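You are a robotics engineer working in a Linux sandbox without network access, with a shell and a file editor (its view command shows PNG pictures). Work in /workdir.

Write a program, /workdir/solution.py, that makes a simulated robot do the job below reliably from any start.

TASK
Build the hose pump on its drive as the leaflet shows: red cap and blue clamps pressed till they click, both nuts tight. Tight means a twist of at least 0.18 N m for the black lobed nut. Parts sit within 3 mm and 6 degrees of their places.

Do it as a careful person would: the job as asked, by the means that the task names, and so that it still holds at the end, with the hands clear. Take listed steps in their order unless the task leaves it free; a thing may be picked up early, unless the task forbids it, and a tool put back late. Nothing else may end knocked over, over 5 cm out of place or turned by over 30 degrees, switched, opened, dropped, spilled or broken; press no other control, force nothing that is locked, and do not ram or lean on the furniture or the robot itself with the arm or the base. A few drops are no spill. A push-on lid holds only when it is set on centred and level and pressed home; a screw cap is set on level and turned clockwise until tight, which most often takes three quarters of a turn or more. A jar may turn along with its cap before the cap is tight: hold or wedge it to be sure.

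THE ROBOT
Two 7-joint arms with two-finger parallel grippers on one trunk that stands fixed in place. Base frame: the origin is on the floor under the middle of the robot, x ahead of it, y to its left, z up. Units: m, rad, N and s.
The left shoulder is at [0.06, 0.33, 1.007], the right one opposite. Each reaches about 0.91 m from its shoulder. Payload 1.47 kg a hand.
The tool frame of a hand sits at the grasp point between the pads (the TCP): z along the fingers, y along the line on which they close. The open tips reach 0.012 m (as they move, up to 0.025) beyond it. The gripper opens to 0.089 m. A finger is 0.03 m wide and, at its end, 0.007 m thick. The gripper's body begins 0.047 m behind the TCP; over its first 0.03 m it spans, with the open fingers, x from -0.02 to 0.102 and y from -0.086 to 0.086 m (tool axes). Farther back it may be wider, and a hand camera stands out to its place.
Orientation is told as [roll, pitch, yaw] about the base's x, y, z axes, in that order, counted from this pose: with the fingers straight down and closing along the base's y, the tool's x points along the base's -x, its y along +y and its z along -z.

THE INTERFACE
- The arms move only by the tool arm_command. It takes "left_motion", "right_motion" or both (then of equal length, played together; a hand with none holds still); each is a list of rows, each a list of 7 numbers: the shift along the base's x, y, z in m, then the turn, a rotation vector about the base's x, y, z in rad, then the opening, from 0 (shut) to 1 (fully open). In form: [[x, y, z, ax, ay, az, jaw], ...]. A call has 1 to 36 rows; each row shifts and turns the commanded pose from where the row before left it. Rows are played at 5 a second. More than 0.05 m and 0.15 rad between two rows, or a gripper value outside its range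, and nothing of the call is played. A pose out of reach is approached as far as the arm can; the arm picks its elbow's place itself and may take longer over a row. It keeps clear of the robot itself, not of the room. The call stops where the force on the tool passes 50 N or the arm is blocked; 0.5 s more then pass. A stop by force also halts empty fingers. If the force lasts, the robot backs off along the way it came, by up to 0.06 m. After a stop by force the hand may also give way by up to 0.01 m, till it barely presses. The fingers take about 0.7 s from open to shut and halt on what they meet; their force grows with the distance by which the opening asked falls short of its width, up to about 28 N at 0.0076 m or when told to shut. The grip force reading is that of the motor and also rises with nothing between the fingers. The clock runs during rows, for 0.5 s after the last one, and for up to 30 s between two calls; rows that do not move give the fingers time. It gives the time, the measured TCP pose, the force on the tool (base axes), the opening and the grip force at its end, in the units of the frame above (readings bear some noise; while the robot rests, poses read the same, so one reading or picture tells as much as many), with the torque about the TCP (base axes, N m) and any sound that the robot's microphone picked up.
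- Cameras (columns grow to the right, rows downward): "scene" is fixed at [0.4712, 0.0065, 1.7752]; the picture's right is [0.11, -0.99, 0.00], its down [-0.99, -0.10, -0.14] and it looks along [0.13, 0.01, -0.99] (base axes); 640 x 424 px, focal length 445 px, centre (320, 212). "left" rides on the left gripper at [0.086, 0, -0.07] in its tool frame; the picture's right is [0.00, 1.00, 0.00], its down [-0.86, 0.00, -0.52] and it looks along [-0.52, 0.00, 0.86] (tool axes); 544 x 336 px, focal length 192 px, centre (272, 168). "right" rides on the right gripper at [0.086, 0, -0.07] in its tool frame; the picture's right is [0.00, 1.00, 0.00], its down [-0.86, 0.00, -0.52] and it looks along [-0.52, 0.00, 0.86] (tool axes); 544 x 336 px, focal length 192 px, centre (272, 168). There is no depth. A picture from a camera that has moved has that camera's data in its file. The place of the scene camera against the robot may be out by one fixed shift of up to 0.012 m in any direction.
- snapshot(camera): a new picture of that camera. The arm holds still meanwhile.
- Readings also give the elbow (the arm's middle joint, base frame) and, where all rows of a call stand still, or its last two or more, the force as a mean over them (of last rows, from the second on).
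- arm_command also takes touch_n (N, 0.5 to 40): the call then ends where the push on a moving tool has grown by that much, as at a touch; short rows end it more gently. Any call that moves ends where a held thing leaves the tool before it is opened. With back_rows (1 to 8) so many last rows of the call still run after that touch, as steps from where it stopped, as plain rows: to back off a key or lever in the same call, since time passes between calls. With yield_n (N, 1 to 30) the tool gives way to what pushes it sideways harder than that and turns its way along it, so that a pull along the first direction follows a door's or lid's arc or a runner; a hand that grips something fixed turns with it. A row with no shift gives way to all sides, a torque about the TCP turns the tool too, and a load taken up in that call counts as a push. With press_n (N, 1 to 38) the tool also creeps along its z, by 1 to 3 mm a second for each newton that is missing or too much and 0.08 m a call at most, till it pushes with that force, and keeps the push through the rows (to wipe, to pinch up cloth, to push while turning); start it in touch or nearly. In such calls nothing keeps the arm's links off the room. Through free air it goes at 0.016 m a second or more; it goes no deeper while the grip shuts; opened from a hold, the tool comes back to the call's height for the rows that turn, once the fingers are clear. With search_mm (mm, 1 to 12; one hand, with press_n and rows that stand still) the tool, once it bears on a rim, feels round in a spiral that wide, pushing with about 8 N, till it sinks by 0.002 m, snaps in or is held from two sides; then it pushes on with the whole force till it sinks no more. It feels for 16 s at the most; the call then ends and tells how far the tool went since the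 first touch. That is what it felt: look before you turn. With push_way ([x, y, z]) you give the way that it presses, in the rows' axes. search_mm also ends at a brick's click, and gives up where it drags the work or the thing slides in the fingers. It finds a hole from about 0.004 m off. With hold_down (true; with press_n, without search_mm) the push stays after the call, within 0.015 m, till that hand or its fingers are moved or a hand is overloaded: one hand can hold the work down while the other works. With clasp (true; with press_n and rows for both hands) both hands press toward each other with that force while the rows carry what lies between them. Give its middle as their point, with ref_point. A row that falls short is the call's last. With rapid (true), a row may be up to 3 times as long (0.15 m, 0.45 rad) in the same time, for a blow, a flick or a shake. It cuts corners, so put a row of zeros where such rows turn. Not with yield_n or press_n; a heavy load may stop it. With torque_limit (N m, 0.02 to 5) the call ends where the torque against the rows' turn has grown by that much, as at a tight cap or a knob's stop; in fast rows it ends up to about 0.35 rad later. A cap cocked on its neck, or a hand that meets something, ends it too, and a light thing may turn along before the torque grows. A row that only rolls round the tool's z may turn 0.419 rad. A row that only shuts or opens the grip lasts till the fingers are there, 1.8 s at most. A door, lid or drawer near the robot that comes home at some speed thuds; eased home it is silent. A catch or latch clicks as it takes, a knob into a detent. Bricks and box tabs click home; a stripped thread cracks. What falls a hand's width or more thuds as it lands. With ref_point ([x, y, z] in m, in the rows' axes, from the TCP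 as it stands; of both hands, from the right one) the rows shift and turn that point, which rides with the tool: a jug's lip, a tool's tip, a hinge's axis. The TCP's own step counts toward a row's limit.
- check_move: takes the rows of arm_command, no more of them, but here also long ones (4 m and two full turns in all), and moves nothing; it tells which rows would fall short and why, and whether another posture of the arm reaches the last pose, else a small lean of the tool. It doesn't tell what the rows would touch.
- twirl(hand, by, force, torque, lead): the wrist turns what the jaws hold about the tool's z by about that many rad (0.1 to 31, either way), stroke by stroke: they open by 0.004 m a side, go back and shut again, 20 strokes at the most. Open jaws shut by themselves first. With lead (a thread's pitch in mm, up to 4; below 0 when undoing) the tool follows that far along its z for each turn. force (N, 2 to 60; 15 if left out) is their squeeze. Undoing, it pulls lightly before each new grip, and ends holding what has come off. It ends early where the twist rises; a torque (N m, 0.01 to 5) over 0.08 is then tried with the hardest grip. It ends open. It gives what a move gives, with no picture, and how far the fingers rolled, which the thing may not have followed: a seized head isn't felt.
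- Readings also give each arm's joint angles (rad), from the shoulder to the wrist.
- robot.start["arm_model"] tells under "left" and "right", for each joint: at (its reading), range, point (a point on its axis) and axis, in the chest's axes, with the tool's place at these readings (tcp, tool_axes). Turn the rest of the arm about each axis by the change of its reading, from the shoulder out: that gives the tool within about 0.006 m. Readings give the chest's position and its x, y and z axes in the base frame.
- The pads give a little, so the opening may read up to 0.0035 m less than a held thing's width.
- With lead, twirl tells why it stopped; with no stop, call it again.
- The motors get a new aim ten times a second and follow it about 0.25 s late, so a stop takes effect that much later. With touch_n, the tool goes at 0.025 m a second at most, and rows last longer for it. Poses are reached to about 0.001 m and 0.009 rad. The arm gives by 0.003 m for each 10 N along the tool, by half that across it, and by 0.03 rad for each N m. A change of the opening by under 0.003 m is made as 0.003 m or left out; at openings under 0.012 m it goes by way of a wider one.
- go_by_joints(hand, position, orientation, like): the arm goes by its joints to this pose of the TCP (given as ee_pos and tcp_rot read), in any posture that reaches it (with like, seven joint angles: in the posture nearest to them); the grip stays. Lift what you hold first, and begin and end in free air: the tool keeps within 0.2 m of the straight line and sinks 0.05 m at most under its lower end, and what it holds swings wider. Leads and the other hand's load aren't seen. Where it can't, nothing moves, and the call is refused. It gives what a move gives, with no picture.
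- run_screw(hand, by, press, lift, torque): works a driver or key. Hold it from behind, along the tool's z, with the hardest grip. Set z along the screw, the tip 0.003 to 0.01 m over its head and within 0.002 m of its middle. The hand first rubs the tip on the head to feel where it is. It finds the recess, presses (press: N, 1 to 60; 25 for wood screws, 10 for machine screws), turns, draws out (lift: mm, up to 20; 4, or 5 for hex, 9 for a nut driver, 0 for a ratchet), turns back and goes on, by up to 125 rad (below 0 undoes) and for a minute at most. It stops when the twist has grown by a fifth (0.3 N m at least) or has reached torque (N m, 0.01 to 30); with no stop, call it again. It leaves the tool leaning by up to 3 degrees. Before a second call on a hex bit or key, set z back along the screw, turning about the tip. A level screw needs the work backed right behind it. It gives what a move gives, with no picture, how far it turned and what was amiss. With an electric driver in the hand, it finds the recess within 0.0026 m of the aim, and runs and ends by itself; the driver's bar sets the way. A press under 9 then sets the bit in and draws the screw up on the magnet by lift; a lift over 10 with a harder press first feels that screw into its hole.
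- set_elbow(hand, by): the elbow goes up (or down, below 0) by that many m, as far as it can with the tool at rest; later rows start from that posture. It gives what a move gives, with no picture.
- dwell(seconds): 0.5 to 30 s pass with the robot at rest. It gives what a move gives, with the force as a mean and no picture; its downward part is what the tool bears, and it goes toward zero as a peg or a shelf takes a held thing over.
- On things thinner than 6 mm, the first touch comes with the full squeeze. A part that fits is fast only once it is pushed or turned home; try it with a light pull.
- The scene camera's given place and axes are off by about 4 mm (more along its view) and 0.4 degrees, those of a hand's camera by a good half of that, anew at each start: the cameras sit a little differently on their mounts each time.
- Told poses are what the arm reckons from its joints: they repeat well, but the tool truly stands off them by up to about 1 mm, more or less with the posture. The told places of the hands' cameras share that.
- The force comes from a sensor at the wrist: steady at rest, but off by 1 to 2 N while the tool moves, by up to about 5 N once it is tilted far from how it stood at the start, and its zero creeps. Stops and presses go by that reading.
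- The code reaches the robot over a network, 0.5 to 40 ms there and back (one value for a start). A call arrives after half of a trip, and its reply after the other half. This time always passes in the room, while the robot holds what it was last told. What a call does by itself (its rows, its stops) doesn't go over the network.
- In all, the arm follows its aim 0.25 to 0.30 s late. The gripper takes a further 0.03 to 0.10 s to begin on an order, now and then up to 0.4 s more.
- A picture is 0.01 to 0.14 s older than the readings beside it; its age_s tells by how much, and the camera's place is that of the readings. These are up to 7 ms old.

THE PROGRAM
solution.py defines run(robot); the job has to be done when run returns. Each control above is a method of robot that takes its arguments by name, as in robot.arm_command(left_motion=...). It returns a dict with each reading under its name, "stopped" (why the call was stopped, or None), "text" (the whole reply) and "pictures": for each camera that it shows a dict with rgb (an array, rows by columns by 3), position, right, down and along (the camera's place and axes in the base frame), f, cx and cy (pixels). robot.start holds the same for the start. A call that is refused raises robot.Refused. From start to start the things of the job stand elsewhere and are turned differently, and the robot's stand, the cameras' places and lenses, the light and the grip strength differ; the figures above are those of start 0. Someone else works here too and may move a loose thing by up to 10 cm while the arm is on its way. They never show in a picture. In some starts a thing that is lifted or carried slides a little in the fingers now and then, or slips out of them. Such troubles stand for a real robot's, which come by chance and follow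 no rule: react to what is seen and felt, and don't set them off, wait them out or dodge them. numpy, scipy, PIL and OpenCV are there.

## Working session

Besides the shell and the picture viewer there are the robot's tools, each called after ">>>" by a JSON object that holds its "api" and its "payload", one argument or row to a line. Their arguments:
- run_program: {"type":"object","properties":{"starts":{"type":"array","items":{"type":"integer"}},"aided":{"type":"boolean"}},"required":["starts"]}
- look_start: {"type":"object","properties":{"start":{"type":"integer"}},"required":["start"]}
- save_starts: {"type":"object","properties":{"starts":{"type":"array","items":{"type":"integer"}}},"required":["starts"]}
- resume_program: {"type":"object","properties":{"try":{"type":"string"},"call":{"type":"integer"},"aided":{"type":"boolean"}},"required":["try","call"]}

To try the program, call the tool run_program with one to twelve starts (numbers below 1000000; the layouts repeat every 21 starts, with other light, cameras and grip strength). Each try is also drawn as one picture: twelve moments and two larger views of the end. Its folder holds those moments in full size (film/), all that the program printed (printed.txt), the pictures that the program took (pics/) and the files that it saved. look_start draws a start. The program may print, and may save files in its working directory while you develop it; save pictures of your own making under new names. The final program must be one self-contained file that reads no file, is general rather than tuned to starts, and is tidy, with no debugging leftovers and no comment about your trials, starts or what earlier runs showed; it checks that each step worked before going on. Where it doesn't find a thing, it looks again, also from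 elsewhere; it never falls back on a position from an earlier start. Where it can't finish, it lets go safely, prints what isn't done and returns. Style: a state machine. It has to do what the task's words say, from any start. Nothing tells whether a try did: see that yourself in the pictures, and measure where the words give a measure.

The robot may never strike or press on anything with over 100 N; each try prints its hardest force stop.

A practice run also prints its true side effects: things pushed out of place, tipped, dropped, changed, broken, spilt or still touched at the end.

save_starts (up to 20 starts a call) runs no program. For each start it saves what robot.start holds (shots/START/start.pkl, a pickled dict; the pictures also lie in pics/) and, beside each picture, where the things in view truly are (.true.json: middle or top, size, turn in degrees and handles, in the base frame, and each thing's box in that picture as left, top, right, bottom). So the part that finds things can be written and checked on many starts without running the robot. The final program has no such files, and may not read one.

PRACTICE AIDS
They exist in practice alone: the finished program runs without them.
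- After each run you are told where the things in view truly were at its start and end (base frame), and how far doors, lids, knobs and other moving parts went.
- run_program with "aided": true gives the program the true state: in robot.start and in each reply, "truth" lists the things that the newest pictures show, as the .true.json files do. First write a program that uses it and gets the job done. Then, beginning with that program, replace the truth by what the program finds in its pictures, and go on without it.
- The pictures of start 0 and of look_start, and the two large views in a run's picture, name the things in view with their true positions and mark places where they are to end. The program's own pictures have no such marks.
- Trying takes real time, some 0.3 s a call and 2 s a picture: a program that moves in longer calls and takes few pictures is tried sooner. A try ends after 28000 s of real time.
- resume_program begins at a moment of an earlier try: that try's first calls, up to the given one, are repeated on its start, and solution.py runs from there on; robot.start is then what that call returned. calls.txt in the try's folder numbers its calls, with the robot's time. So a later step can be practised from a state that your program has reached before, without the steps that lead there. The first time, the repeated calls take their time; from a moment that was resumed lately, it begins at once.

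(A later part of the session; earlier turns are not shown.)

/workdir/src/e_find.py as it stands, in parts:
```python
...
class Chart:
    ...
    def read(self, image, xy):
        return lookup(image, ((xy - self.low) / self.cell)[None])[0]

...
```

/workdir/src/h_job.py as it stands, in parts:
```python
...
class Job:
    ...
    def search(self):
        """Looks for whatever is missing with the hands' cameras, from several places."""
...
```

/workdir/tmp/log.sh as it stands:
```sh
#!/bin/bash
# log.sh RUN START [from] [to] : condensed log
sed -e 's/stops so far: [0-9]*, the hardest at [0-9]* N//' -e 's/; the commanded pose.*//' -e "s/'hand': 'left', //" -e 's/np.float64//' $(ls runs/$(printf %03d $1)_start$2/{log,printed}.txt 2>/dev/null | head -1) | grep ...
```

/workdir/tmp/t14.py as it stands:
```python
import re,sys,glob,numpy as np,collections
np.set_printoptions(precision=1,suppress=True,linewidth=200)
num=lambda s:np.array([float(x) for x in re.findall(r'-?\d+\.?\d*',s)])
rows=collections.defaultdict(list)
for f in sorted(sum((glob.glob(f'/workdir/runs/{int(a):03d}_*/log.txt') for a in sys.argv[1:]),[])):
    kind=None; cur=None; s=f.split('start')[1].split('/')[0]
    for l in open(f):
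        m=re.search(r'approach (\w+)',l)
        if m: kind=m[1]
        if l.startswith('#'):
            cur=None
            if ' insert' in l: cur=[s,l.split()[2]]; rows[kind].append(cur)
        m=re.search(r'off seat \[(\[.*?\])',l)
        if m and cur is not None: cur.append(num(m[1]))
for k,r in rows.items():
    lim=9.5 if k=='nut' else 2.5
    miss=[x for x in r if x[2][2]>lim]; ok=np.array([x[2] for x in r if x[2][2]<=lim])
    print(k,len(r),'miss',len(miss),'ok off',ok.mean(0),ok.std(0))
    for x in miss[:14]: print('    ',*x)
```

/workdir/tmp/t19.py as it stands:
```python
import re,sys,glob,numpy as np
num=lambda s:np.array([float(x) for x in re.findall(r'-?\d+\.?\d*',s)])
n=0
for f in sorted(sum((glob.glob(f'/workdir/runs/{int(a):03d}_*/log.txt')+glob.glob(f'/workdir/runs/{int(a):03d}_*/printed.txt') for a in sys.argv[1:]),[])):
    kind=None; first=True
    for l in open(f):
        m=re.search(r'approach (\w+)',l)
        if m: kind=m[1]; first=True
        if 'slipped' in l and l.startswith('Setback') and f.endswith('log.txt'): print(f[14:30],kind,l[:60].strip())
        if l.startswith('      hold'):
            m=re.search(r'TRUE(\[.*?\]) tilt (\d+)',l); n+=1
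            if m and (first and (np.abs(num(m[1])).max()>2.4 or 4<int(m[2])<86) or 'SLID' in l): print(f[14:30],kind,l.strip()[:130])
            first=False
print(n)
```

```bash
cd /workdir; cat > tmp/t23.py <<'EOF'
import re,sys,glob
for f in sorted(sum((glob.glob(f'/workdir/runs/{int(a):03d}_*/log.txt') for a in sys.argv[1:]),[])):
    L=open(f).read().split('\n'); kind=None; out=[]
    for l in L:
        m=re.search(r'approach (\w+)',l)
        if m: kind=m[1]
        if 'heard' in l: out.append(kind+':'+re.search(r'heard: ([^|]*)',l)[1].strip()[:14])
        if 'leant' in l or 'blocked' in l: out.append('LEAN')
        if l.startswith('Setback'): out.append('['+l[9:40]+']')
        if 'torque asked' in l: out.append('tight')
        if 'SLID' in l: out.append(kind+':SLID')
        if 'set_elbow' in l: out.append('e')
    print(f.split('start')[1].split('/')[0],*out)
EOF
python tmp/t23.py 22; python tmp/t14.py 22 | grep -v "^  " ; python tmp/t19.py 22 | grep SLID | cut -c1-150
```

```text
101 cap:SLID cap:snap clamp:snap e clamp:snap tight tight
105 cap:snap e clamp:snap e clamp:snap e tight tight
108 e e cap:snap e e clamp:snap clamp:snap tight tight
112 e cap:snap e clamp:snap clamp:snap tight tight
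113 e e e cap:snap e e clamp:snap e clamp:snap tight tight
114 [the fingers missed the roller.] e e cap:snap e clamp:snap e clamp:snap tight tight
115 cap:snap e e clamp:snap e clamp:snap tight tight
116 cap:snap clamp:snap [the left arm was stopped: out o] e e clamp:snap tight tight
117 rotor:SLID cap:snap clamp:snap clamp:snap track:SLID [the part slipped out of the fin] tight [the part slipped out of the fin] tight
118 cap:snap [the left arm was stopped: out o] e clamp:snap e clamp:snap e tight tight
119 plate:SLID cap:snap e clamp:snap e clamp:snap e cover:SLID tight tight
120 cap:snap e clamp:snap e clamp:snap tight e e tight
rotor 12 miss 1 ok off [ 0.4 -0.  -0.2] [0.2 0.3 0.3]
roller 48 miss 3 ok off [ 0.3 -0.1 -0. ] [0.4 0.4 0.2]
plate 12 miss 4 ok off [0.3 0.1 0.3] [0.3 0.3 0.4]
cap 12 miss 4 ok off [-0.  -0.1  1.5] [0.2 0.2 0.1]
clamp 24 miss 5 ok off [ 0.1 -0.   1.3] [0.3 0.3 0.4]
track 12 miss 3 ok off [ 0.3 -0.1 -0.1] [0.4 0.3 0.3]
cover 12 miss 2 ok off [ 0.3 -0.3  0.4] [0.3 0.3 0.6]
nut 24 miss 0 ok off [-0.1  0.1  7. ] [0.3 0.2 0.4]
022_start101/log cap hold SLID [-5.35 -0.    5.06] [-0.02  5.64 -0.35] TRUE[ 0.5 -0.4 -0.4] tilt 0
022_start117/log rotor hold SLID [-0.01  0.06  1.18] [ 0.13 -0.09  4.11] TRUE[-0.7 -0.2  0.9] tilt 0
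022_start117/log track hold SLID [-0.51  0.03  3.51] [ 0.27 -4.04 -0.18] TRUE[ 9.1 -1.5  3. ] tilt 4
022_start119/log plate hold SLID [ 0.93  0.04 -0.49] [-0.19 -0.05  5.34] TRUE[ 0.3  0.1 -0.3] tilt 0
022_start119/log cover hold SLID [-1.56  0.06  0.74] [-1.   -0.11  2.23] TRUE[-6.2  8.6 -2.9] tilt 0
```

```bash
cd /workdir; for s in 114 116 118; do echo == $s; tmp/log.sh 22 $s | grep -B7 -A3 "^Setback" | cut -c1-230; done; echo == 117; tmp/log.sh 22 117 | grep -B6 -A12 "^Setback" | cut -c1-200
```

```text
== 114
      off seat [[0.79 0.18 0.13] [-0.37 -0.3  -0.36]]
      seated True [[0.39 0.06 0.45] [ 0.24  0.24 -0.97]] 0.60 height -0.1 TRUE[ 0.8 -0.4 -0.6] tilt 0
#14 call 43 t=87 leave 
#16 call 44 t=90 approach roller (538.6 55.9 740.0 y5.2) left tilt 0 twist -115 -> seat
      refine (538.5 57.0 740.0 y2.9) 0.82 TRUE[ 0.5 -1.   0.3] tilt 0
#17 call 48 t=96 grasp 
   [50] 101s l 11 {'touch_n': 6} p=[538.   56.4 769.3] F=[-0.3 -0.3  0. ] Tz=0.01 w=36.0 
Setback: the fingers missed the roller.
#18 call 52 t=103 recover 
#19 call 53 t=106 survey 
#20 call 55 t=113 measure_drive 
== 116
#79 call 268 t=503 grasp 
   [270] 507s l 11 {'touch_n': 6} p=[545.  111.8 766.7] F=[-0.9 -0.1  0.3] Tz=0.00 w=49.1 
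      noted [-0.02  0.12  0.19] [-0.02 -1.41 -0.63] elbow short 18 
#80 call 272 t=508 set_down 
      hold  [0. 0. 0.] [0. 0. 0.] TRUE[ 1.  -0.1 -0.3] tilt 90
   [276] 518s l 15 {'touch_n': 3} p=[510.4  90.3 766.6] F=[-0.6 -0.4  0.6] Tz=-0.01 w=32.8 TOUCH 14
#82 call 278 t=521 approach clamp (510.4 90.3 739.8 y-0.0) left tilt 60 twist -64 -> (504.0 90.0 756.3 y90.0)
Setback: the left arm was stopped: out of reach.
#83 call 281 t=532 recover 
#84 call 282 t=534 survey 
#85 call 286 t=546 measure_drive 
== 118
#102 call 341 t=639 press 
   [344] 645s l 11 {'touch_n': 3} p=[641.2  99.6 882.9] F=[-0.1  0.1  0.5] Tz=0.00 w=0.0 TOUCH 8
   [345] 647s l 8 {'press_n': 10, 'yield_n': 4} p=[641.4  99.6 882.5] F=[-3.   0.1  9.9] Tz=0.00 w=0.0 
   [346] 649s l 8 {'press_n': 18, 'yield_n': 4} p=[641.2  99.2 882.2] F=[-3.3  0.4 16.5] Tz=-0.01 w=0.0 
   [347] 651s l 8 {'press_n': 25, 'yield_n': 4} p=[640.7  99.6 881. ] F=[-3.4 -0.2 24.3] Tz=0.01 w=0.0 heard: snap
#103 call 347 t=651 leave 
#105 call 348 t=654 approach clamp (599.9 590.4 739.8 y28.9) left tilt 60 twist -89 -> (594.8 593.0 756.3 y60.0)
Setback: the left arm was stopped: out of reach.
#106 call 349 t=658 recover 
#107 call 350 t=659 survey 
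#108 call 353 t=668 measure_drive 
== 117
      refine (794.9 -127.3 740.0 y-47.0) 0.65 TRUE[11.3 11.  -0. ] tilt 0
#95 call 338 t=598 grasp 
   [340] 602s r 10 {'touch_n': 6} p=[ 792.4 -128.5  777.9] F=[-0.4  0.3  0.2] Tz=0.00 w=50.4 
      noted [1.   0.19 0.18] [-0.14 -0.79  0.24] elbow short 18 
#96 call 342 t=603 set_down 
   [343] 606s r 20 {} p=[ 667.4 -101.8  797.7] F=[-0.3 -0.2  0. ] Tz=0.02 w=0.0 stopped in row 12 (right hand): the held thing left the tool
Setback: the part slipped out of the fingers.
#97 call 343 t=606 recover 
#98 call 344 t=609 survey 
#99 call 346 t=615 measure_drive 
#100 call 350 t=625 take_stock 
      observe new cover(729.0 -114.2 740.0 y-51.8)0.58 missing []
#101 call 350 t=625 search 
#103 call 350 t=625 approach cover (729.0 -114.2 740.0 y-51.8) right tilt 10 twist 5 -> (594.6 -85.4 740.0 y-45.0)
      refine (728.0 -114.7 740.0 y-51.8) 0.63 TRUE[10.4  9.3  1. ] tilt 0
#104 call 357 t=649 grasp 
   [359] 653s r 10 {'touch_n': 6} p=[ 726.6 -115.3  775.9] F=[-0.4 -0.1  0.3] Tz=0.02 w=50.0 
      noted [-0.05 -0.49  0.43] [-0.23 -0.34 -0.43] elbow short 18 
#105 call 361 t=655 set_down 
--
      refine (520.1 -167.9 740.0 y44.8) 0.73 TRUE[-0.2 -0.2 -0.2] tilt 0
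#125 call 433 t=935 grasp 
   [435] 939s l 11 {'touch_n': 6} p=[ 519.3 -167.9  768.6] F=[ 0.7 -0.1 -0.7] Tz=-0.02 w=42.0 
      noted [-0.61 -0.03 -0.96] [-0.15  0.73  0.59] elbow short 5 
#126 call 437 t=940 align 
   [438] 944s l 27 {} p=[607.2 -45.1 790.7] F=[ 0.6 -0.1 -0.8] Tz=-0.03 w=0.0 stopped in row 14 (left hand): the held thing left the tool
Setback: the part slipped out of the fingers.
#127 call 438 t=944 recover 
#128 call 439 t=946 survey 
#129 call 442 t=954 measure_drive 
#130 call 446 t=964 take_stock 
#131 call 446 t=964 search 
#133 call 446 t=964 approach nut (587.3 -58.0 740.0 y10.4) left tilt 0 twist 2 -> seat
      refine (587.7 -57.1 740.0 y11.4) 0.73 TRUE[-0.6  0.1 -0.2] tilt 0
#134 call 450 t=976 grasp 
   [452] 980s l 11 {'touch_n': 6} p=[587.3 -57.8 768.2] F=[ 0.7 -0.3 -1.1] Tz=-0.01 w=42.4 
      noted [ 0.17 -0.22 -1.08] [-0.18  0.76 -0.67] elbow short 55 
#135 call 454 t=981 align 
      hold  [0. 0. 0.] [0. 0. 0.] TRUE[ 0.7 -0.3  0.2] tilt 0
```

```bash
cd /workdir; ls; wc -l src/*; cat src/h_job.py
```

```text
old
pics
runs
shots
solution.py
src
start0
tmp
   87 src/a_head.py
  105 src/b_shapes.py
  125 src/c_models.py
  160 src/d_fit.py
  125 src/e_find.py
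  273 src/f_arm.py
  323 src/g_plan.py
  419 src/h_job.py
 1617 total
# ---------------------------------------------------------------- the job, as a state machine

HAND_MOUNT_FREE = slack(3, 3, 3, 0.4, 0.4, 0.4)
SCENE_MOUNT_FREE = slack(8, 8, 3, 0.1, 0.1, 0.3)
LOOKOUTS = [("left", -30), ("left", 0), ("right", 20), ("right", -5)]
MAX_TRIES = 30
STROKE = 0.05
SEATED, NUT_STARTED = 2.5 * MM, 9.6 * MM
SLIDES = [(0, 0), (4, 0), (9, 0), (-4, 0), (0, 9), (0, -9)]
PRESSES = [10, 18, 25, 31, 36, 38, 38]
NUT_TURN = 38.0


class Job:
    """Each state is a method that returns the next state."""

    def __init__(self, robot):
        self.robot = robot
        self.left, self.right = Arm(robot, "left"), Arm(robot, "right")
        self.bench = Bench(self.left, self.right)
        self.scene, self.scene_mount = None, Pose()
        self.plan, self.surveyed, self.unfound, self.tries = None, False, 0, 0

    def run(self, state=None):
        state = state or self.survey
        while state:
            try:
                state = state()
            except (Setback, self.robot.Refused) as setback:
                print(f"Setback: {setback}.")
                self.tries += 1
                state = self.recover if self.tries < MAX_TRIES else self.give_up

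    @property
    def step(self):
        return next((step for step in STEPS if step not in self.bench.built), None)

    @property
    def seat(self):
        return self.bench.seat(self.step, self.plan.seat)

    def take_turn(self, arm):
        (self.right if arm is self.left else self.left).park()
        return arm

    # measuring

    def look_round(self, arm, hover, opening, quarters):
        """Pictures from a pose, with the hand rolled by quarter turns and last unrolled."""
        points = self.bench.points()

        def free(pose, angle):
            return (abs(arm.twist(pose) - angle) < MAX_TWIST
                    and all(arm.room(spun(pose, angle * k / 4), opening, points) > 6 * MM for k in range(1, 5)))

        for rise in np.arange(0, 0.1, 0.02):
            pose = arm.pulled_in(hover.shifted(UP * rise))
            angles = sorted((angle for angle in (-QUARTER, QUARTER, -HALF, HALF) if free(pose, angle)),
                            key=lambda angle: (abs(angle), abs(arm.twist(pose) - angle)))[:quarters]
            if angles:
                break
        angles = sorted(angles, key=abs)[::-1] + [0.0]
        arm.opening = opening
        if arm.load:
            arm.carry(spun(pose, angles[0]), points)
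        elif pose.lean > 3.1:
            arm.travel(spun(pose, angles[0]))
        else:
            arm.travel(pose)
            arm.spin(angles[0])
        views = [arm.look()]
        for before, angle in zip(angles, angles[1:]):
            arm.spin(angle - before)
            views.append(arm.look())
        return views

    def refine(self, arm, views, thing):
        """Fits a thing to several views. The first time, that also shows how the camera sits on this hand."""
        mount_free = FIXED if arm.calibrated or len(views) < 3 else HAND_MOUNT_FREE
        free = slack(4, 4, 2 if mount_free is FIXED else 0.3, 0, 0, 4)
        spreads = (2, 1.5, 1, 1, 1) if arm.calibrated else (8, 6, 4, 3, 2, 1.5, 1, 1, 1)
        pose, thing.score = fit(views, *thing.solid, free, self.bench.solids(without=thing), spreads, mount_free=mount_free)
        thing.pose = pose.shifted(UP * (thing.pose.t[2] - pose.t[2]))
        if mount_free is not FIXED and thing.score > SEEN:
            arm.mount, arm.calibrated = views[0].mount, True
        return thing.score > 0.3

    def locate_drive(self, views):
        """Measures the drive, and the rotor on it, from the left hand."""
        bench = self.bench
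        if not (any(bench.follow_drive(view, 0.25) for view in views[::-1])
                and self.refine(self.left, views, bench.drive)):
            raise Setback("the drive is not where it was")
        if self.step and self.step.on_rotor:
            square = bench.square_rotor()
            guesses = [bench.drive.pose @ square.turned(UP * play * DEG) for play in (-5, 0, 5)]
            rotor, _ = best_of(views, ROTOR.prisms + ROLLERS_ON_ROTOR[:len(bench.built) - 1], guesses,
                               slack(0.5, 0.5, 1.5, 0, 0, 5), [bench.drive.solid])
            rotor = bench.drive.pose.inverse() @ rotor
            bench.built[STEPS[0]] = Pose.level(*rotor.t[:2], square.t[2], rotor.yaw)

    def note_hold(self):
        """Sees how the part looks in the fingers while it still rests on the bench."""
        grip, arm = self.plan.grip, self.plan.grip.arm
        grip.seen, _ = fit([arm.own_view(arm.look())], grip.kind.prisms, grip.held, slack(1.5, 1, 1.5, 0.5, 1, 4))
        if grip.kind.large:
            up = arm.pose.R[2]
            grip.held = grip.seen.shifted(up * (up @ (grip.held.t - grip.seen.t)))

    def check_hold(self, view):
        """Sees whether the part has slid in the fingers. Only a large part shows well enough for finer changes."""
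        grip, arm = self.plan.grip, self.plan.grip.arm
        views, prisms = [arm.own_view(view)], grip.kind.prisms
        guesses = [grip.seen.shifted(-arm.pose.R[2] * down * MM).turned(Y * pitch * DEG, np.zeros(3))
                   for down, pitch in SLIDES]
        slid, slid_support = best_of(views, prisms, guesses, slack(0.7, 0.5, 3, 0.5, 4, 3))
        kept, support = fit(views, prisms, grip.seen, slack(0.7, 0.7, 0.7, 0.5, 1, 2))
        has_slid = slid_support > max(support + 0.15, SEEN)
        if has_slid or grip.kind.large:
            seen = slid if has_slid else kept
            grip.held, grip.seen = seen @ grip.seen.inverse() @ grip.held, seen

    def height(self):
        """How far the held part is over its seat."""
        return self.left.pose.t[2] - self.plan.grip.tool_at(self.seat).t[2]

    def seen_seated(self):
        """Whether a picture from between the open fingers shows the part in its seat."""
        kind, seat = self.step.kind, self.seat
        aside = at_height((self.plan.grip.in_hand(self.left.pose).pose.t - seat.t)[:2], 0.0)
        guesses = [seat.shifted(shift + UP * rise).turned(UP * yaw * DEG) for shift, rise, yaw in
                   product((0, aside), np.arange(0, self.step.entry + 4 * MM, 4 * MM), (0, 20, 40) if kind is NUT else [0])]
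        pose, support = best_of([self.left.look()], kind.prisms, guesses, slack(0.7, 0.7, 3, 0.5, 0.5, 4),
                                self.bench.solids())
        return support > 0.22 and pose.t[2] - seat.t[2] < 4 * MM

    # states: finding things

    def survey(self):
        """Clears the scene camera's view and looks for what the parts stand among."""
        bench = self.bench
        self.left.park()
        self.right.park()
        picture = self.robot.snapshot(camera="scene")["pictures"]["scene"]
        axes = Rotation.from_matrix(np.array([picture["right"], picture["down"], picture["along"]]).T).as_matrix()
        self.scene = View(picture, Pose(axes, picture["position"]), self.scene_mount)
        bench.find_setting(self.scene)
        if bench.follow_drive(self.scene, 1.0):
            return self.measure_drive
        self.scene = None
        return self.search

    def measure_drive(self):
        arm = self.take_turn(self.left)
        over = at_height(self.bench.drive.pose.t[:2], TRAVEL_Z + 0.03)
        hover = tool_pose(over, bearing(over - arm.shoulder))
        self.locate_drive(self.look_round(arm, hover, JAW, 1 if arm.calibrated else 3))
        return self.take_stock if self.scene else self.choose

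    def take_stock(self):
        """Corrects the scene camera's place by the measured drive, and finds the parts in its picture."""
        bench, view, self.scene = self.bench, self.scene, None
        _, support = fit([view], *bench.drive.solid, FIXED, bench.solids(without=bench.drive), (6, 4, 3, 2, 1.5, 1),
                         mount_free=SCENE_MOUNT_FREE)
        if support > SEEN:
            self.scene_mount = view.mount
        view.mount = self.scene_mount
        bench.find_setting(view)
        bench.observe(view, WORK_LOW, WORK_HIGH, bench.doubted)
        return self.search

    def search(self):
        """Looks for whatever is missing with the hands' cameras, from several places."""
        bench = self.bench
        for name, azimuth in LOOKOUTS:
            if bench.drive and not bench.missing(*PARTS):
                break
            arm = self.take_turn(getattr(self, name))
            spot = at_height((arm.shoulder + 0.6 * heading(azimuth * DEG))[:2], 0.96)
            for view in self.look_round(arm, tool_pose(spot, azimuth * DEG), JAW, 3):
                if bench.drive is None:
                    bench.follow_drive(view, 1.0)
                bench.observe(view, spot[:2] - 0.3, spot[:2] + 0.3)
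        self.surveyed, self.unfound = True, bench.missing(*PARTS)
        if self.unfound:
            bench.doubted.clear()
        return self.choose

    # states: deciding

    def choose(self):
        bench = self.bench
        self.tries += 1
        if self.tries > MAX_TRIES:
            return self.give_up
        if self.step is None:
            return self.finish
        if bench.drive is None or bench.front is None:
            raise Setback("the drive or the bench's edge is not to be seen")
        if not self.left.calibrated:
            return self.measure_drive
        if not self.surveyed or bench.missing(*PARTS) > self.unfound:
            return self.survey
        self.plan = bench.plan_for(self.step)
        if self.plan is None:
            self.tries += MAX_TRIES // 5
            raise Setback(f"no way is found to fetch the {self.step.kind.name}")
        return self.approach

    # states: taking and leaving

    def approach(self):
        """Looks at the thing from over it, and checks that the planned grip still fits."""
        plan, bench = self.plan, self.bench
        thing, grip, arm = plan.thing, plan.grip, self.take_turn(plan.grip.arm)
        opening, expected = grip.width + GAP_TO_TAKE, thing.middle
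        views = self.look_round(arm, grip.tool.shifted(UP * HOVER), opening, 1 if arm.calibrated else 2)
        if thing is bench.drive:
            self.locate_drive(views)
        else:
            bench.observe(views[-1], expected[:2] - 0.14, expected[:2] + 0.14)
            if thing in bench.loose and not self.refine(arm, views, thing):
                bench.loose.remove(thing)
            if thing not in bench.loose:
                bench.doubted.append(expected)
                return self.choose
        if length(thing.middle - expected) > 0.015:
            return self.choose
        plan.grip = grip = grip.renewed(thing)
        if not arm.reaches(grip.tool, strain=1) or arm.room(grip.tool, opening, bench.points(without=thing)) < 2 * MM:
            bench.failed_grips.append(grip)
            return self.choose
        return self.grasp

    def grasp(self):
        thing, grip, arm = self.plan.thing, self.plan.grip, self.plan.grip.arm
        self.bench.failed_grips.append(grip)
        arm.move(arm.pulled_in(grip.tool.shifted(UP * HOVER)), grip.tool.shifted(UP * (HOVER - 0.01)), step=0.02)
        arm.raise_elbow()
        if arm.lower([(arm.pose.t[2] - grip.tool.t[2], 4 * MM)], touch=6):
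            raise Setback(f"the fingers met something at the {thing.kind.name}")
        arm.set_jaws(0)
        if abs(arm.width - grip.width) > 3 * MM:
            arm.release(GAP_TO_TAKE)
            raise Setback(f"the fingers missed the {thing.kind.name}")
        self.bench.failed_grips.pop()
        grip.shut_on(thing, arm.pose)
        if thing is self.bench.drive:
            return self.drag
        arm.load = grip
        self.bench.loose.remove(thing)
        self.note_hold()
        return self.set_down if self.plan.seat is None else self.align

    def drag(self):
        """Slides the drive by its shaft, no farther in one stroke than the shaft stays between the pads."""
        arm, drive = self.left, self.bench.drive
        shift = at_height((self.plan.goal.t - drive.pose.t)[:2], 0.0)
        stroke = unit(shift) * min(length(shift) + 0.012, STROKE)
        try:
            arm.move(arm.pose.shifted(stroke), step=5 * MM)
        finally:
            arm.release(GAP_TO_TAKE)
        drive.pose = drive.pose.shifted(0.7 * stroke)
        arm.move(arm.pose.shifted(UP * 0.06), step=0.02)
        return self.measure_drive

    def set_down(self):
        bench, plan = self.bench, self.plan
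        thing, grip, arm, goal = plan.thing, plan.grip, plan.grip.arm, plan.goal
        arm.carry(grip.tool_at(goal).shifted(UP * CARRY_HEIGHT), bench.points())
        self.check_hold(arm.look())
        arm.move(grip.tool_at(goal).shifted(UP * CARRY_HEIGHT), step=0.01)
        arm.lower([(arm.pose.t[2] - grip.tool_at(goal).t[2] - 8 * MM, 4 * MM), (12 * MM, 1 * MM)], touch=3)
        if arm.pose.t[2] - grip.tool_at(goal).t[2] > 9 * MM:
            bench.doubted.append(goal.t)
            raise Setback(f"something lies where the {thing.kind.name} was to go")
        thing.pose = thing.kind.resting(goal.R, grip.in_hand(arm.pose).middle[:2])
        bench.loose.append(thing)
        arm.release(GAP_TO_TAKE)
        arm.move(arm.pose.shifted(UP * HOVER), step=0.02)
        return self.choose

    # states: building

    def align(self):
        """Brings the part over its seat, measuring both on the way down."""
        bench, arm, grip, step = self.bench, self.left, self.plan.grip, self.step
        top = max(thing.hull[:, 2].max() for thing in bench.assembly())
        rise = top + 8 * MM - Thing(step.kind, self.seat).hull[:, 2].min()
        views = self.look_round(arm, grip.tool_at(self.seat).shifted(UP * rise), 0, 1)
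        self.locate_drive(views)
        self.check_hold(views[-1])
        if not arm.reaches(grip.tool_at(self.seat), strain=1):
            raise Setback(f"the seat of the {step.kind.name} is out of reach")
        for _ in range(2):
            over = grip.tool_at(self.seat).shifted(UP * (step.entry + 5 * MM))
            arm.move(Pose(over.R, at_height(over.t[:2], arm.pose.t[2])), over, step=0.015)
            views.append(arm.look())
            self.locate_drive(views)
            self.check_hold(views[-1])
        arm.move(grip.tool_at(self.seat).shifted(UP * (step.entry + 4 * MM)))
        return self.insert

    def insert(self):
        """Lowers the part till it touches; where that is too early, feels round for the way in."""
        arm, step = self.left, self.step
        arm.clicked = False
        arm.lower([(self.height() - step.entry + 4 * MM, 1 * MM), (step.entry - 7 * MM, 3 * MM), (6 * MM, 1 * MM)], touch=5)
        home = NUT_STARTED if step.kind is NUT else SEATED
        if self.height() > home:
            arm.play([np.zeros(6)] * 5, press_n=12, search_mm=3)
        if step.kind is NUT:
            return self.tighten if self.height() < home else self.withdraw
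        if self.height() > SEATED:
            arm.lower([(self.height() + 2 * MM, 2 * MM)], touch=8)
        if self.height() > 2 * SEATED:
            return self.withdraw
        if step.kind is PLATE:
            self.bench.built[STEPS[0]] = self.bench.square_rotor()
            arm.spin(wrap(arm.pose.yaw - self.plan.grip.tool_at(self.seat).yaw))
        arm.release(GAP_TO_LEAVE)
        if step.kind in (CAP, CLAMP):
            return self.press
        if self.seen_seated():
            return self.leave
        arm.take_again(self.plan.grip)
        return self.withdraw

    def withdraw(self):
        """Lifts a part that did not go in; it is set down and taken anew."""
        self.left.move(self.left.pose.shifted(UP * (self.step.entry + 0.015 - self.height())), step=0.008)
        raise Setback(f"the {self.step.kind.name} did not go into its seat")

    def press(self):
        """Presses on the part with the shut fingertips, harder and harder, till it clicks."""
        arm, grip, part = self.left, self.plan.grip, Thing(self.step.kind, self.seat)
        if arm.clicked:
            return self.leave
        left_at = arm.pose
        over = Pose(grip.tool_at(self.seat).R, at_height(part.middle[:2], part.hull[:, 2].max() + 0.036))
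        risen = Pose(left_at.R, at_height(left_at.t[:2], over.t[2]))
        arm.move(risen, over, step=0.01)
        arm.set_jaws(0)
        for force in PRESSES if arm.lower([(0.016, 1.5 * MM)], touch=3) else ():
            arm.play([np.zeros(6)] * 8, press_n=force, yield_n=4)
            if arm.clicked:
                return self.leave
        arm.move(risen, step=0.005)
        arm.set_jaws(grip.width + GAP_TO_LEAVE)
        arm.lower([(arm.pose.t[2] - left_at.t[2], 3 * MM)], touch=6)
        arm.take_again(grip)
        return self.withdraw

    def tighten(self):
        """Runs the nut down its stud till the twist rises; asks for less twist if the pads slip on it."""
        arm, rolled, torque = self.left, 0.0, 0.26
        arm.load = None
        for _ in range(7):
            turned, stopped = arm.twirl(max(NUT_TURN + 6 - rolled, 5), torque)
            rolled += turned
            if arm.width < self.plan.grip.width / 2:
                raise Setback("the nut is no longer between the fingers")
            if stopped:
                if "torque asked" in stopped and (abs(rolled - NUT_TURN) < 4 or self.seen_seated()):
                    return self.leave
                break
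            if rolled > NUT_TURN + 5:
                torque = max(torque - 0.03, 0.2)
        return self.unscrew

    def unscrew(self):
        """Takes off a nut that did not come tight on the cover."""
        arm, grip = self.left, self.plan.grip
        for _ in range(4):
            arm.twirl(-31, 0.4)
            if arm.width < grip.width + 3 * MM:
                arm.take_again(grip)
                return self.withdraw
        return self.give_up

    def leave(self):
        bench, arm = self.bench, self.left
        bench.built[self.step] = self.step.seats[self.plan.seat]
        bench.failed_grips.clear()
        self.tries = 0
        arm.move(arm.pose.shifted(UP * 0.06), step=0.015)
        return self.choose

    # states: troubles and the end

    def recover(self):
        """Gets the hands clear, sets down what they hold, and looks at everything again."""
        self.surveyed = False
        for arm in (self.left, self.right):
            if not arm.parked:
                arm.move(arm.overhead(arm.pose), step=0.02)
            if arm.load:
                self.plan = first(first(self.bench.placings(self.plan.thing, arm.load, ring)) for ring in RINGS)
                if self.plan is None:
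                    raise Setback("there is no room to set the part down")
                return self.set_down
        return self.survey

    def give_up(self):
        with suppress(Setback, self.robot.Refused):
            if self.recover() == self.set_down:
                self.set_down()
        with suppress(Setback, self.robot.Refused):
            self.finish()
        print("Not done:", ", ".join(step.kind.name for step in STEPS if step not in self.bench.built))

    def finish(self):
        self.left.park()
        self.right.park()


def run(robot):
    Job(robot).run()
```

```bash
cd /workdir; cat src/a_head.py src/b_shapes.py src/c_models.py
```

```text
import math
from collections import Counter
from contextlib import suppress
from functools import cached_property, lru_cache
from itertools import chain, islice, product

import cv2
import numpy as np
from scipy.spatial import cKDTree
from scipy.spatial.transform import Rotation

MM = 1e-3
DEG = math.pi / 180
QUARTER, HALF, FULL = math.pi / 2, math.pi, 2 * math.pi
BENCH_Z = 0.74
X, Y, UP = np.eye(3)


# ---------------------------------------------------------------- poses

def wrap(angle, period=FULL):
    return (angle + period / 2) % period - period / 2


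def turn(vector):
    return Rotation.from_rotvec(vector).as_matrix()


def length(vector):
    return np.linalg.norm(vector, axis=-1)


def unit(vector):
    return vector / (length(vector)[..., None] + 1e-12)


def bearing(vector):
    return math.atan2(vector[1], vector[0])


def heading(angle):
    return np.array([math.cos(angle), math.sin(angle), 0.0])


def at_height(xy, z):
    return np.concatenate([xy, np.broadcast_to(z, np.shape(xy)[:-1])[..., None]], -1)


class Pose:
    """A rigid frame: rotation R and origin t."""

    def __init__(self, R=np.eye(3), t=(0, 0, 0)):
        self.R = np.array(R, float)
        self.t = np.array(t, float)

    @staticmethod
    def level(x, y, z, yaw=0.0):
        return Pose(turn(UP * yaw), (x, y, z))

    def __matmul__(self, other):
        return Pose(self.R @ other.R, self.R @ other.t + self.t)

    def __call__(self, points):
        return np.asarray(points) @ self.R.T + self.t

    def inverse(self):
        return Pose(self.R.T, -self.R.T @ self.t)

    def shifted(self, shift):
        return Pose(self.R, self.t + shift)

    def turned(self, vector, about=None):
        rotation, about = turn(vector), self.t if about is None else about
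        return Pose(rotation @ self.R, about + rotation @ (self.t - about))

    def turn_to(self, other):
        return Rotation.from_matrix(other.R @ self.R.T).as_rotvec()

    @property
    def yaw(self):
        return bearing(self.R[:, 0])

    @property
    def lean(self):
        return math.acos(np.clip(self.R[2, 2], -1, 1))


# ---------------------------------------------------------------- shapes (outlines in mm)

def arc(x, y, radius, first, last, count):
    angles = np.radians(np.linspace(first, last, count))
    return np.stack([x + radius * np.cos(angles), y + radius * np.sin(angles)], 1)


def circle(radius, x=0.0, y=0.0):
    return arc(x, y, radius, 0, 360, 49)[:-1]


def box(width, depth, x=0.0, y=0.0):
    return np.array([[-1, -1], [1, -1], [1, 1], [-1, 1]]) * [width / 2, depth / 2] + [x, y]


def mirrored(half):
    return np.vstack([half, np.array(half)[::-1] * [-1, 1]])


def along_outline(loop, spacing):
    """Evenly spaced points on a closed outline, and its direction at each."""
    sides = np.roll(loop, -1, 0) - loop
    lengths = length(sides)
    ends = np.cumsum(lengths)
    count = max(12, round(ends[-1] / spacing))
    at = (np.arange(count) + 0.5) * ends[-1] / count
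    side = np.searchsorted(ends, at)
    ways = sides[side] / lengths[side, None]
    return loop[side] + ways * (at - ends[side] + lengths[side])[:, None], ways


def outward(ways):
    return ways[..., ::-1] * [1, -1]


class Prism:
    """An anticlockwise outline, with holes, drawn out from z0 to z1."""
    CELL = 0.25 * MM
    SKIN = 0.4 * MM

    def __init__(self, outline, z0, z1, holes=(), foot=True):
        self.loops = [np.array(outline, float) * MM] + [np.array(hole, float)[::-1] * MM for hole in holes]
        self.z0, self.z1, self.foot = z0 * MM, z1 * MM, foot
        self.low = np.append(self.loops[0].min(0), self.z0)
        self.high = np.append(self.loops[0].max(0), self.z1)

    @cached_property
    def core(self):
        """Raster of the section, less a skin so that grazing rays pass."""
        width, height = np.ceil((self.high - self.low)[:2] / self.CELL).astype(int) + 1
        raster = np.zeros((height, width), np.uint8)
        cv2.fillPoly(raster, [np.round((loop - self.low[:2]) / self.CELL).astype(np.int32) for loop in self.loops], 1)
        return cv2.erode(raster, np.ones((5, 5), np.uint8), borderValue=0) > 0

    @cached_property
    def marrow(self):
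        """Some hundred points within the prism, close under its top."""
        step = max(1, round(math.sqrt(self.core.sum() / 150)))
        cells = np.argwhere(self.core[step // 2::step, step // 2::step])[:, ::-1] * step + step // 2
        return at_height(self.low[:2] + cells * self.CELL, self.z1 - self.SKIN)

    @cached_property
    def hull(self):
        """Points spread over the prism's walls and top."""
        spacing = max(5 * MM, (self.high - self.low).max() / 20)
        xy = along_outline(self.loops[0], spacing)[0]
        heights = np.linspace(self.z0, self.z1, 2 + int((self.z1 - self.z0) / (1.5 * spacing)))
        return np.vstack([at_height(xy, z) for z in heights] + [self.marrow[::4]])

    def blocks(self, points, eye):
        """Which of the lines from the points to the eye pass through the prism."""
        way = eye - points
        way = np.where(np.abs(way) < 1e-9, 1e-9, way)
        a, b = (self.low + self.SKIN - points) / way, (self.high - self.SKIN - points) / way
        enter = np.maximum(np.minimum(a, b).max(1), 0)
        leave = np.minimum(np.maximum(a, b).min(1), 1)
        hit = enter < leave
        if hit.any():
            steps = enter[hit, None] + (leave - enter)[hit, None] * np.linspace(0, 1, 20)
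            xy = points[hit, None, :2] + steps[..., None] * way[hit, None, :2]
            cell = np.round((xy - self.low[:2]) / self.CELL).astype(int)
            hit[hit] = self.core[cell[..., 1], cell[..., 0]].any(1)
        return hit

    def edges(self, eye, pixel):
        """Points, directions and weights of the edges that face the eye, a few pixels apart."""
        near, far = (self.z1, self.z0) if 2 * eye[2] > self.z0 + self.z1 else (self.z0, self.z1)
        height, spacing = self.z1 - self.z0, 2.5 * pixel
        for loop in self.loops:
            xy, ways = along_outline(loop, spacing)
            wall = (unit(eye - at_height(xy, near))[:, :2] * outward(ways)).sum(1) * height / pixel
            thin = (wall > 0) & (wall < 3)
            yield (at_height(xy, np.where(thin, (near + far) / 2, near)), at_height(ways, 0.0),
                   np.where(thin & (wall > 1), 0.25, 1.0))
            if self.foot:
                yield at_height(xy[wall >= 3], far), at_height(ways[wall >= 3], 0.0), np.full((wall >= 3).sum(), 0.4)
            sides = unit(np.roll(loop, -1, 0) - loop)
            seen = ((eye[:2] - loop) * outward(sides)).sum(1) > 0
            sharp = (sides * np.roll(sides, 1, 0)).sum(1) < 0.7
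            for corner in loop[(seen != np.roll(seen, 1)) | (sharp & seen)]:
                count = int(height * length(unit(eye - at_height(corner, near))[:2]) / spacing)
                z = self.z0 + (np.arange(count) + 0.5) / max(count, 1) * height
                yield at_height(np.tile(corner, (count, 1)), z), np.tile(UP, (count, 1)), np.full(count, 0.7)


# ---------------------------------------------------------------- the things of the job (sizes in mm)

class Pinch:
    """Two opposite faces of a part: their distance, the line across them and the point between them."""

    def __init__(self, width, axis, centre, flat=True):
        self.width, self.axis, self.centre, self.flat = width * MM, np.array(axis), np.array(centre) * MM, flat


def all_round(width, step, first=0, z=0):
    return [Pinch(width, heading(angle * DEG), (0, 0, z), flat=False) for angle in np.arange(first, 180, step)]


class Kind:
    """A sort of thing.

    prisms: its solid, the main face first.
    tint: its range of each of a view's tints.
    period: the turn about its z after which it looks the same, 0 if it is round.
    pinches, tips: where it can be gripped, and how high over its underside the fingertips then stay.
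    up: which of its axes points up once it is built in.
    """

    def __init__(self, name, count, prisms, tint, period, pinches=(), tips=0, up=UP):
        self.name, self.count, self.prisms, self.period = name, count, prisms, period
        self.tint = np.array(tint, np.float32).T
        self.pinches, self.tips, self.up = pinches, tips * MM, up

    @cached_property
    def hull(self):
        return np.vstack([prism.hull for prism in self.prisms])

    @cached_property
    def middle(self):
        return (self.hull.min(0) + self.hull.max(0)) / 2

    @cached_property
    def radius(self):
        return length((self.hull - self.middle)[:, :2]).max()

    @property
    def large(self):
        return self.radius > 30 * MM

    def resting(self, R, xy):
        """The pose in which it rests on the bench turned by R, with its middle over xy."""
        return Pose(R, at_height(xy - (R @ self.middle)[:2], BENCH_Z - (self.hull @ R[2]).min()))


ANY = (-9, 9)
BLACK = [(-9, -0.38), (-0.03, 0.06), (-0.09, 0.04)]
DECK = 58
STUDS = [(63.3, 0), (-63.3, 0)]
SOCKETS = [(30.1, -56.2), (-30.1, -56.2)]
PINS = arc(0, 0, 29.1, 45, 315, 4)

DRIVE = Kind("drive", 1,
             [Prism(box(159.4, 131.4, 0, -4), DECK - 5, DECK), Prism(box(154, 126, 0, -4), 0, DECK - 5, foot=False),
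              Prism(circle(11.1), DECK, DECK + 1.5, foot=False), Prism(box(7.8, 7.8), DECK + 1.5, 83.8, foot=False),
              Prism(circle(3.4), 83.8, 112.5, foot=False)]
             + [Prism(circle(2.8, *xy), DECK, 109.5, foot=False) for xy in STUDS]
             + [Prism(box(32.8, 20.7, *xy), DECK, DECK + 8.4, [box(25.2, 13.1, *xy)]) for xy in SOCKETS],
             [(-0.2, 9), (-0.03, 0.04), (-0.09, 0.02)], FULL, all_round(8, 90), tips=DECK + 6)
ROTOR = Kind("rotor", 1,
             [Prism(circle(36.1), 0, 5), Prism(circle(8.8), 5, 26.2, [box(8.6, 8.6)])]
             + [Prism(circle(2.6, *xy), 5, 33.2, foot=False) for xy in PINS],
             BLACK, QUARTER, all_round(18, 90) + all_round(63.4, 90, first=45), tips=9)
ROLLER = Kind("roller", 4, [Prism(circle(9.75), 0, 19.3, [circle(3.3)])],
              [ANY, (0.18, 0.7), (0.16, 9)], 0, all_round(19.7, 15, z=10), tips=5)
ROLLERS_ON_ROTOR = [Prism(circle(9.75, *xy), 5, 24.3, [circle(3.3, *xy)]) for xy in PINS]
PLATE = Kind("plate", 1,
             [Prism(circle(35.8), 0, 4, [circle(3.6, *xy) for xy in PINS]), Prism(circle(11), 4, 16, [circle(3.7)])],
             [(-0.28, 9), (-0.03, 0.05), (-0.08, 0.035)], QUARTER, all_round(22, 45), tips=6.5)
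CAP = Kind("cap", 1, [Prism(circle(8.3), 0, 13)], [ANY, (0.25, 9), (-0.05, 0.11)], 0, all_round(16.6, 15, z=7), tips=2.5)
CLAMP = Kind("clamp", 2,
             [Prism(mirrored([(11.9, -16.3), (11.9, 16.3), (6, 16.3), (3.7, 11.3), (4.3, 5.2), (3.1, 2.3), (1, 1.3)]),
                    0.2, 11.8)],
             [ANY, (-9, -0.1), (-9, -0.25)], FULL,
             [Pinch(24, X, (0, 0, 6)), Pinch(33, Y, (0, 0, 6)), Pinch(12, UP, (0, 0, 6))], tips=14, up=Y)
TRACK = Kind("track", 1,
             [Prism(np.vstack([mirrored(np.vstack([[(43.3, -40), (55.2, -40)], arc(63.4, 0, 10.7, -140, 140, 28),
                                                   arc(0, 0, 55.1, 8, 88, 22)])), arc(0, 0, 43.3, 180, 0, 46)]),
                    0, 35.4, [circle(3.6, *xy) for xy in STUDS])],
             [(0, 9), (0, 0.1), (0.035, 0.16)], FULL,
             [Pinch(12, X, (49.2, -30, 0)), Pinch(12, X, (-49.2, -30, 0))]
             + [Pinch(14, heading(angle * DEG), 48 * heading(angle * DEG)) for angle in (40, 65, 90, 115, 140)], tips=20)
COVER = Kind("cover", 1,
             [Prism(mirrored(np.vstack([[(55.4, -39.7)], arc(63.3, 0, 11, -26, 45, 7), arc(0, 0, 55.1, 45, 88, 12)])),
                    0, 5, [circle(3.5, *xy) for xy in STUDS]),
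              Prism(circle(17), 5, 28), Prism(box(70.4, 11.6, 0, -30.8), 5, 5.1)],
             [(-0.7, -0.12), (-0.18, -0.055), (-0.14, -0.01)], FULL, all_round(34.5, 15), tips=9)
NUT = Kind("nut", 2,
           [Prism(arc(0, 0, 11.8 + 0.8 * np.cos(np.arange(72) * 30 * DEG), 0, 355, 72), 5.5, 16.3, [circle(2.6)]),
            Prism(circle(7), 0, 5.5)],
           BLACK, 60 * DEG, all_round(26, 15, z=11), tips=4)
LEAFLET = Kind("leaflet", 1, [Prism([(0, 0), (200, 0), (138, 283)], -210, 210)],
               [(-0.15, 9), (0, 0.25), (-0.05, 0.15)], FULL, up=Y)
BENCH = Kind("bench", 1, [], [(-0.6, 0.35), (-0.06, 0.06), (-0.06, 0.06)], 0)
PARTS = (COVER, TRACK, ROTOR, PLATE, CLAMP, ROLLER, CAP, NUT)
Y_UP = Pose(turn(X * QUARTER))


class Thing:
    """One thing of some kind at a pose, and how well it was seen."""

    def __init__(self, kind, pose, score=1.0):
        self.kind, self.pose, self.score = kind, pose, score

    @property
    def middle(self):
        return self.pose(self.kind.middle)

    @property
    def hull(self):
        return self.pose(self.kind.hull)

    @property
    def solid(self):
        return self.kind.prisms, self.pose

    @property
    def upright(self):
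        return self.pose.R[2] @ self.kind.up > 0.9
```

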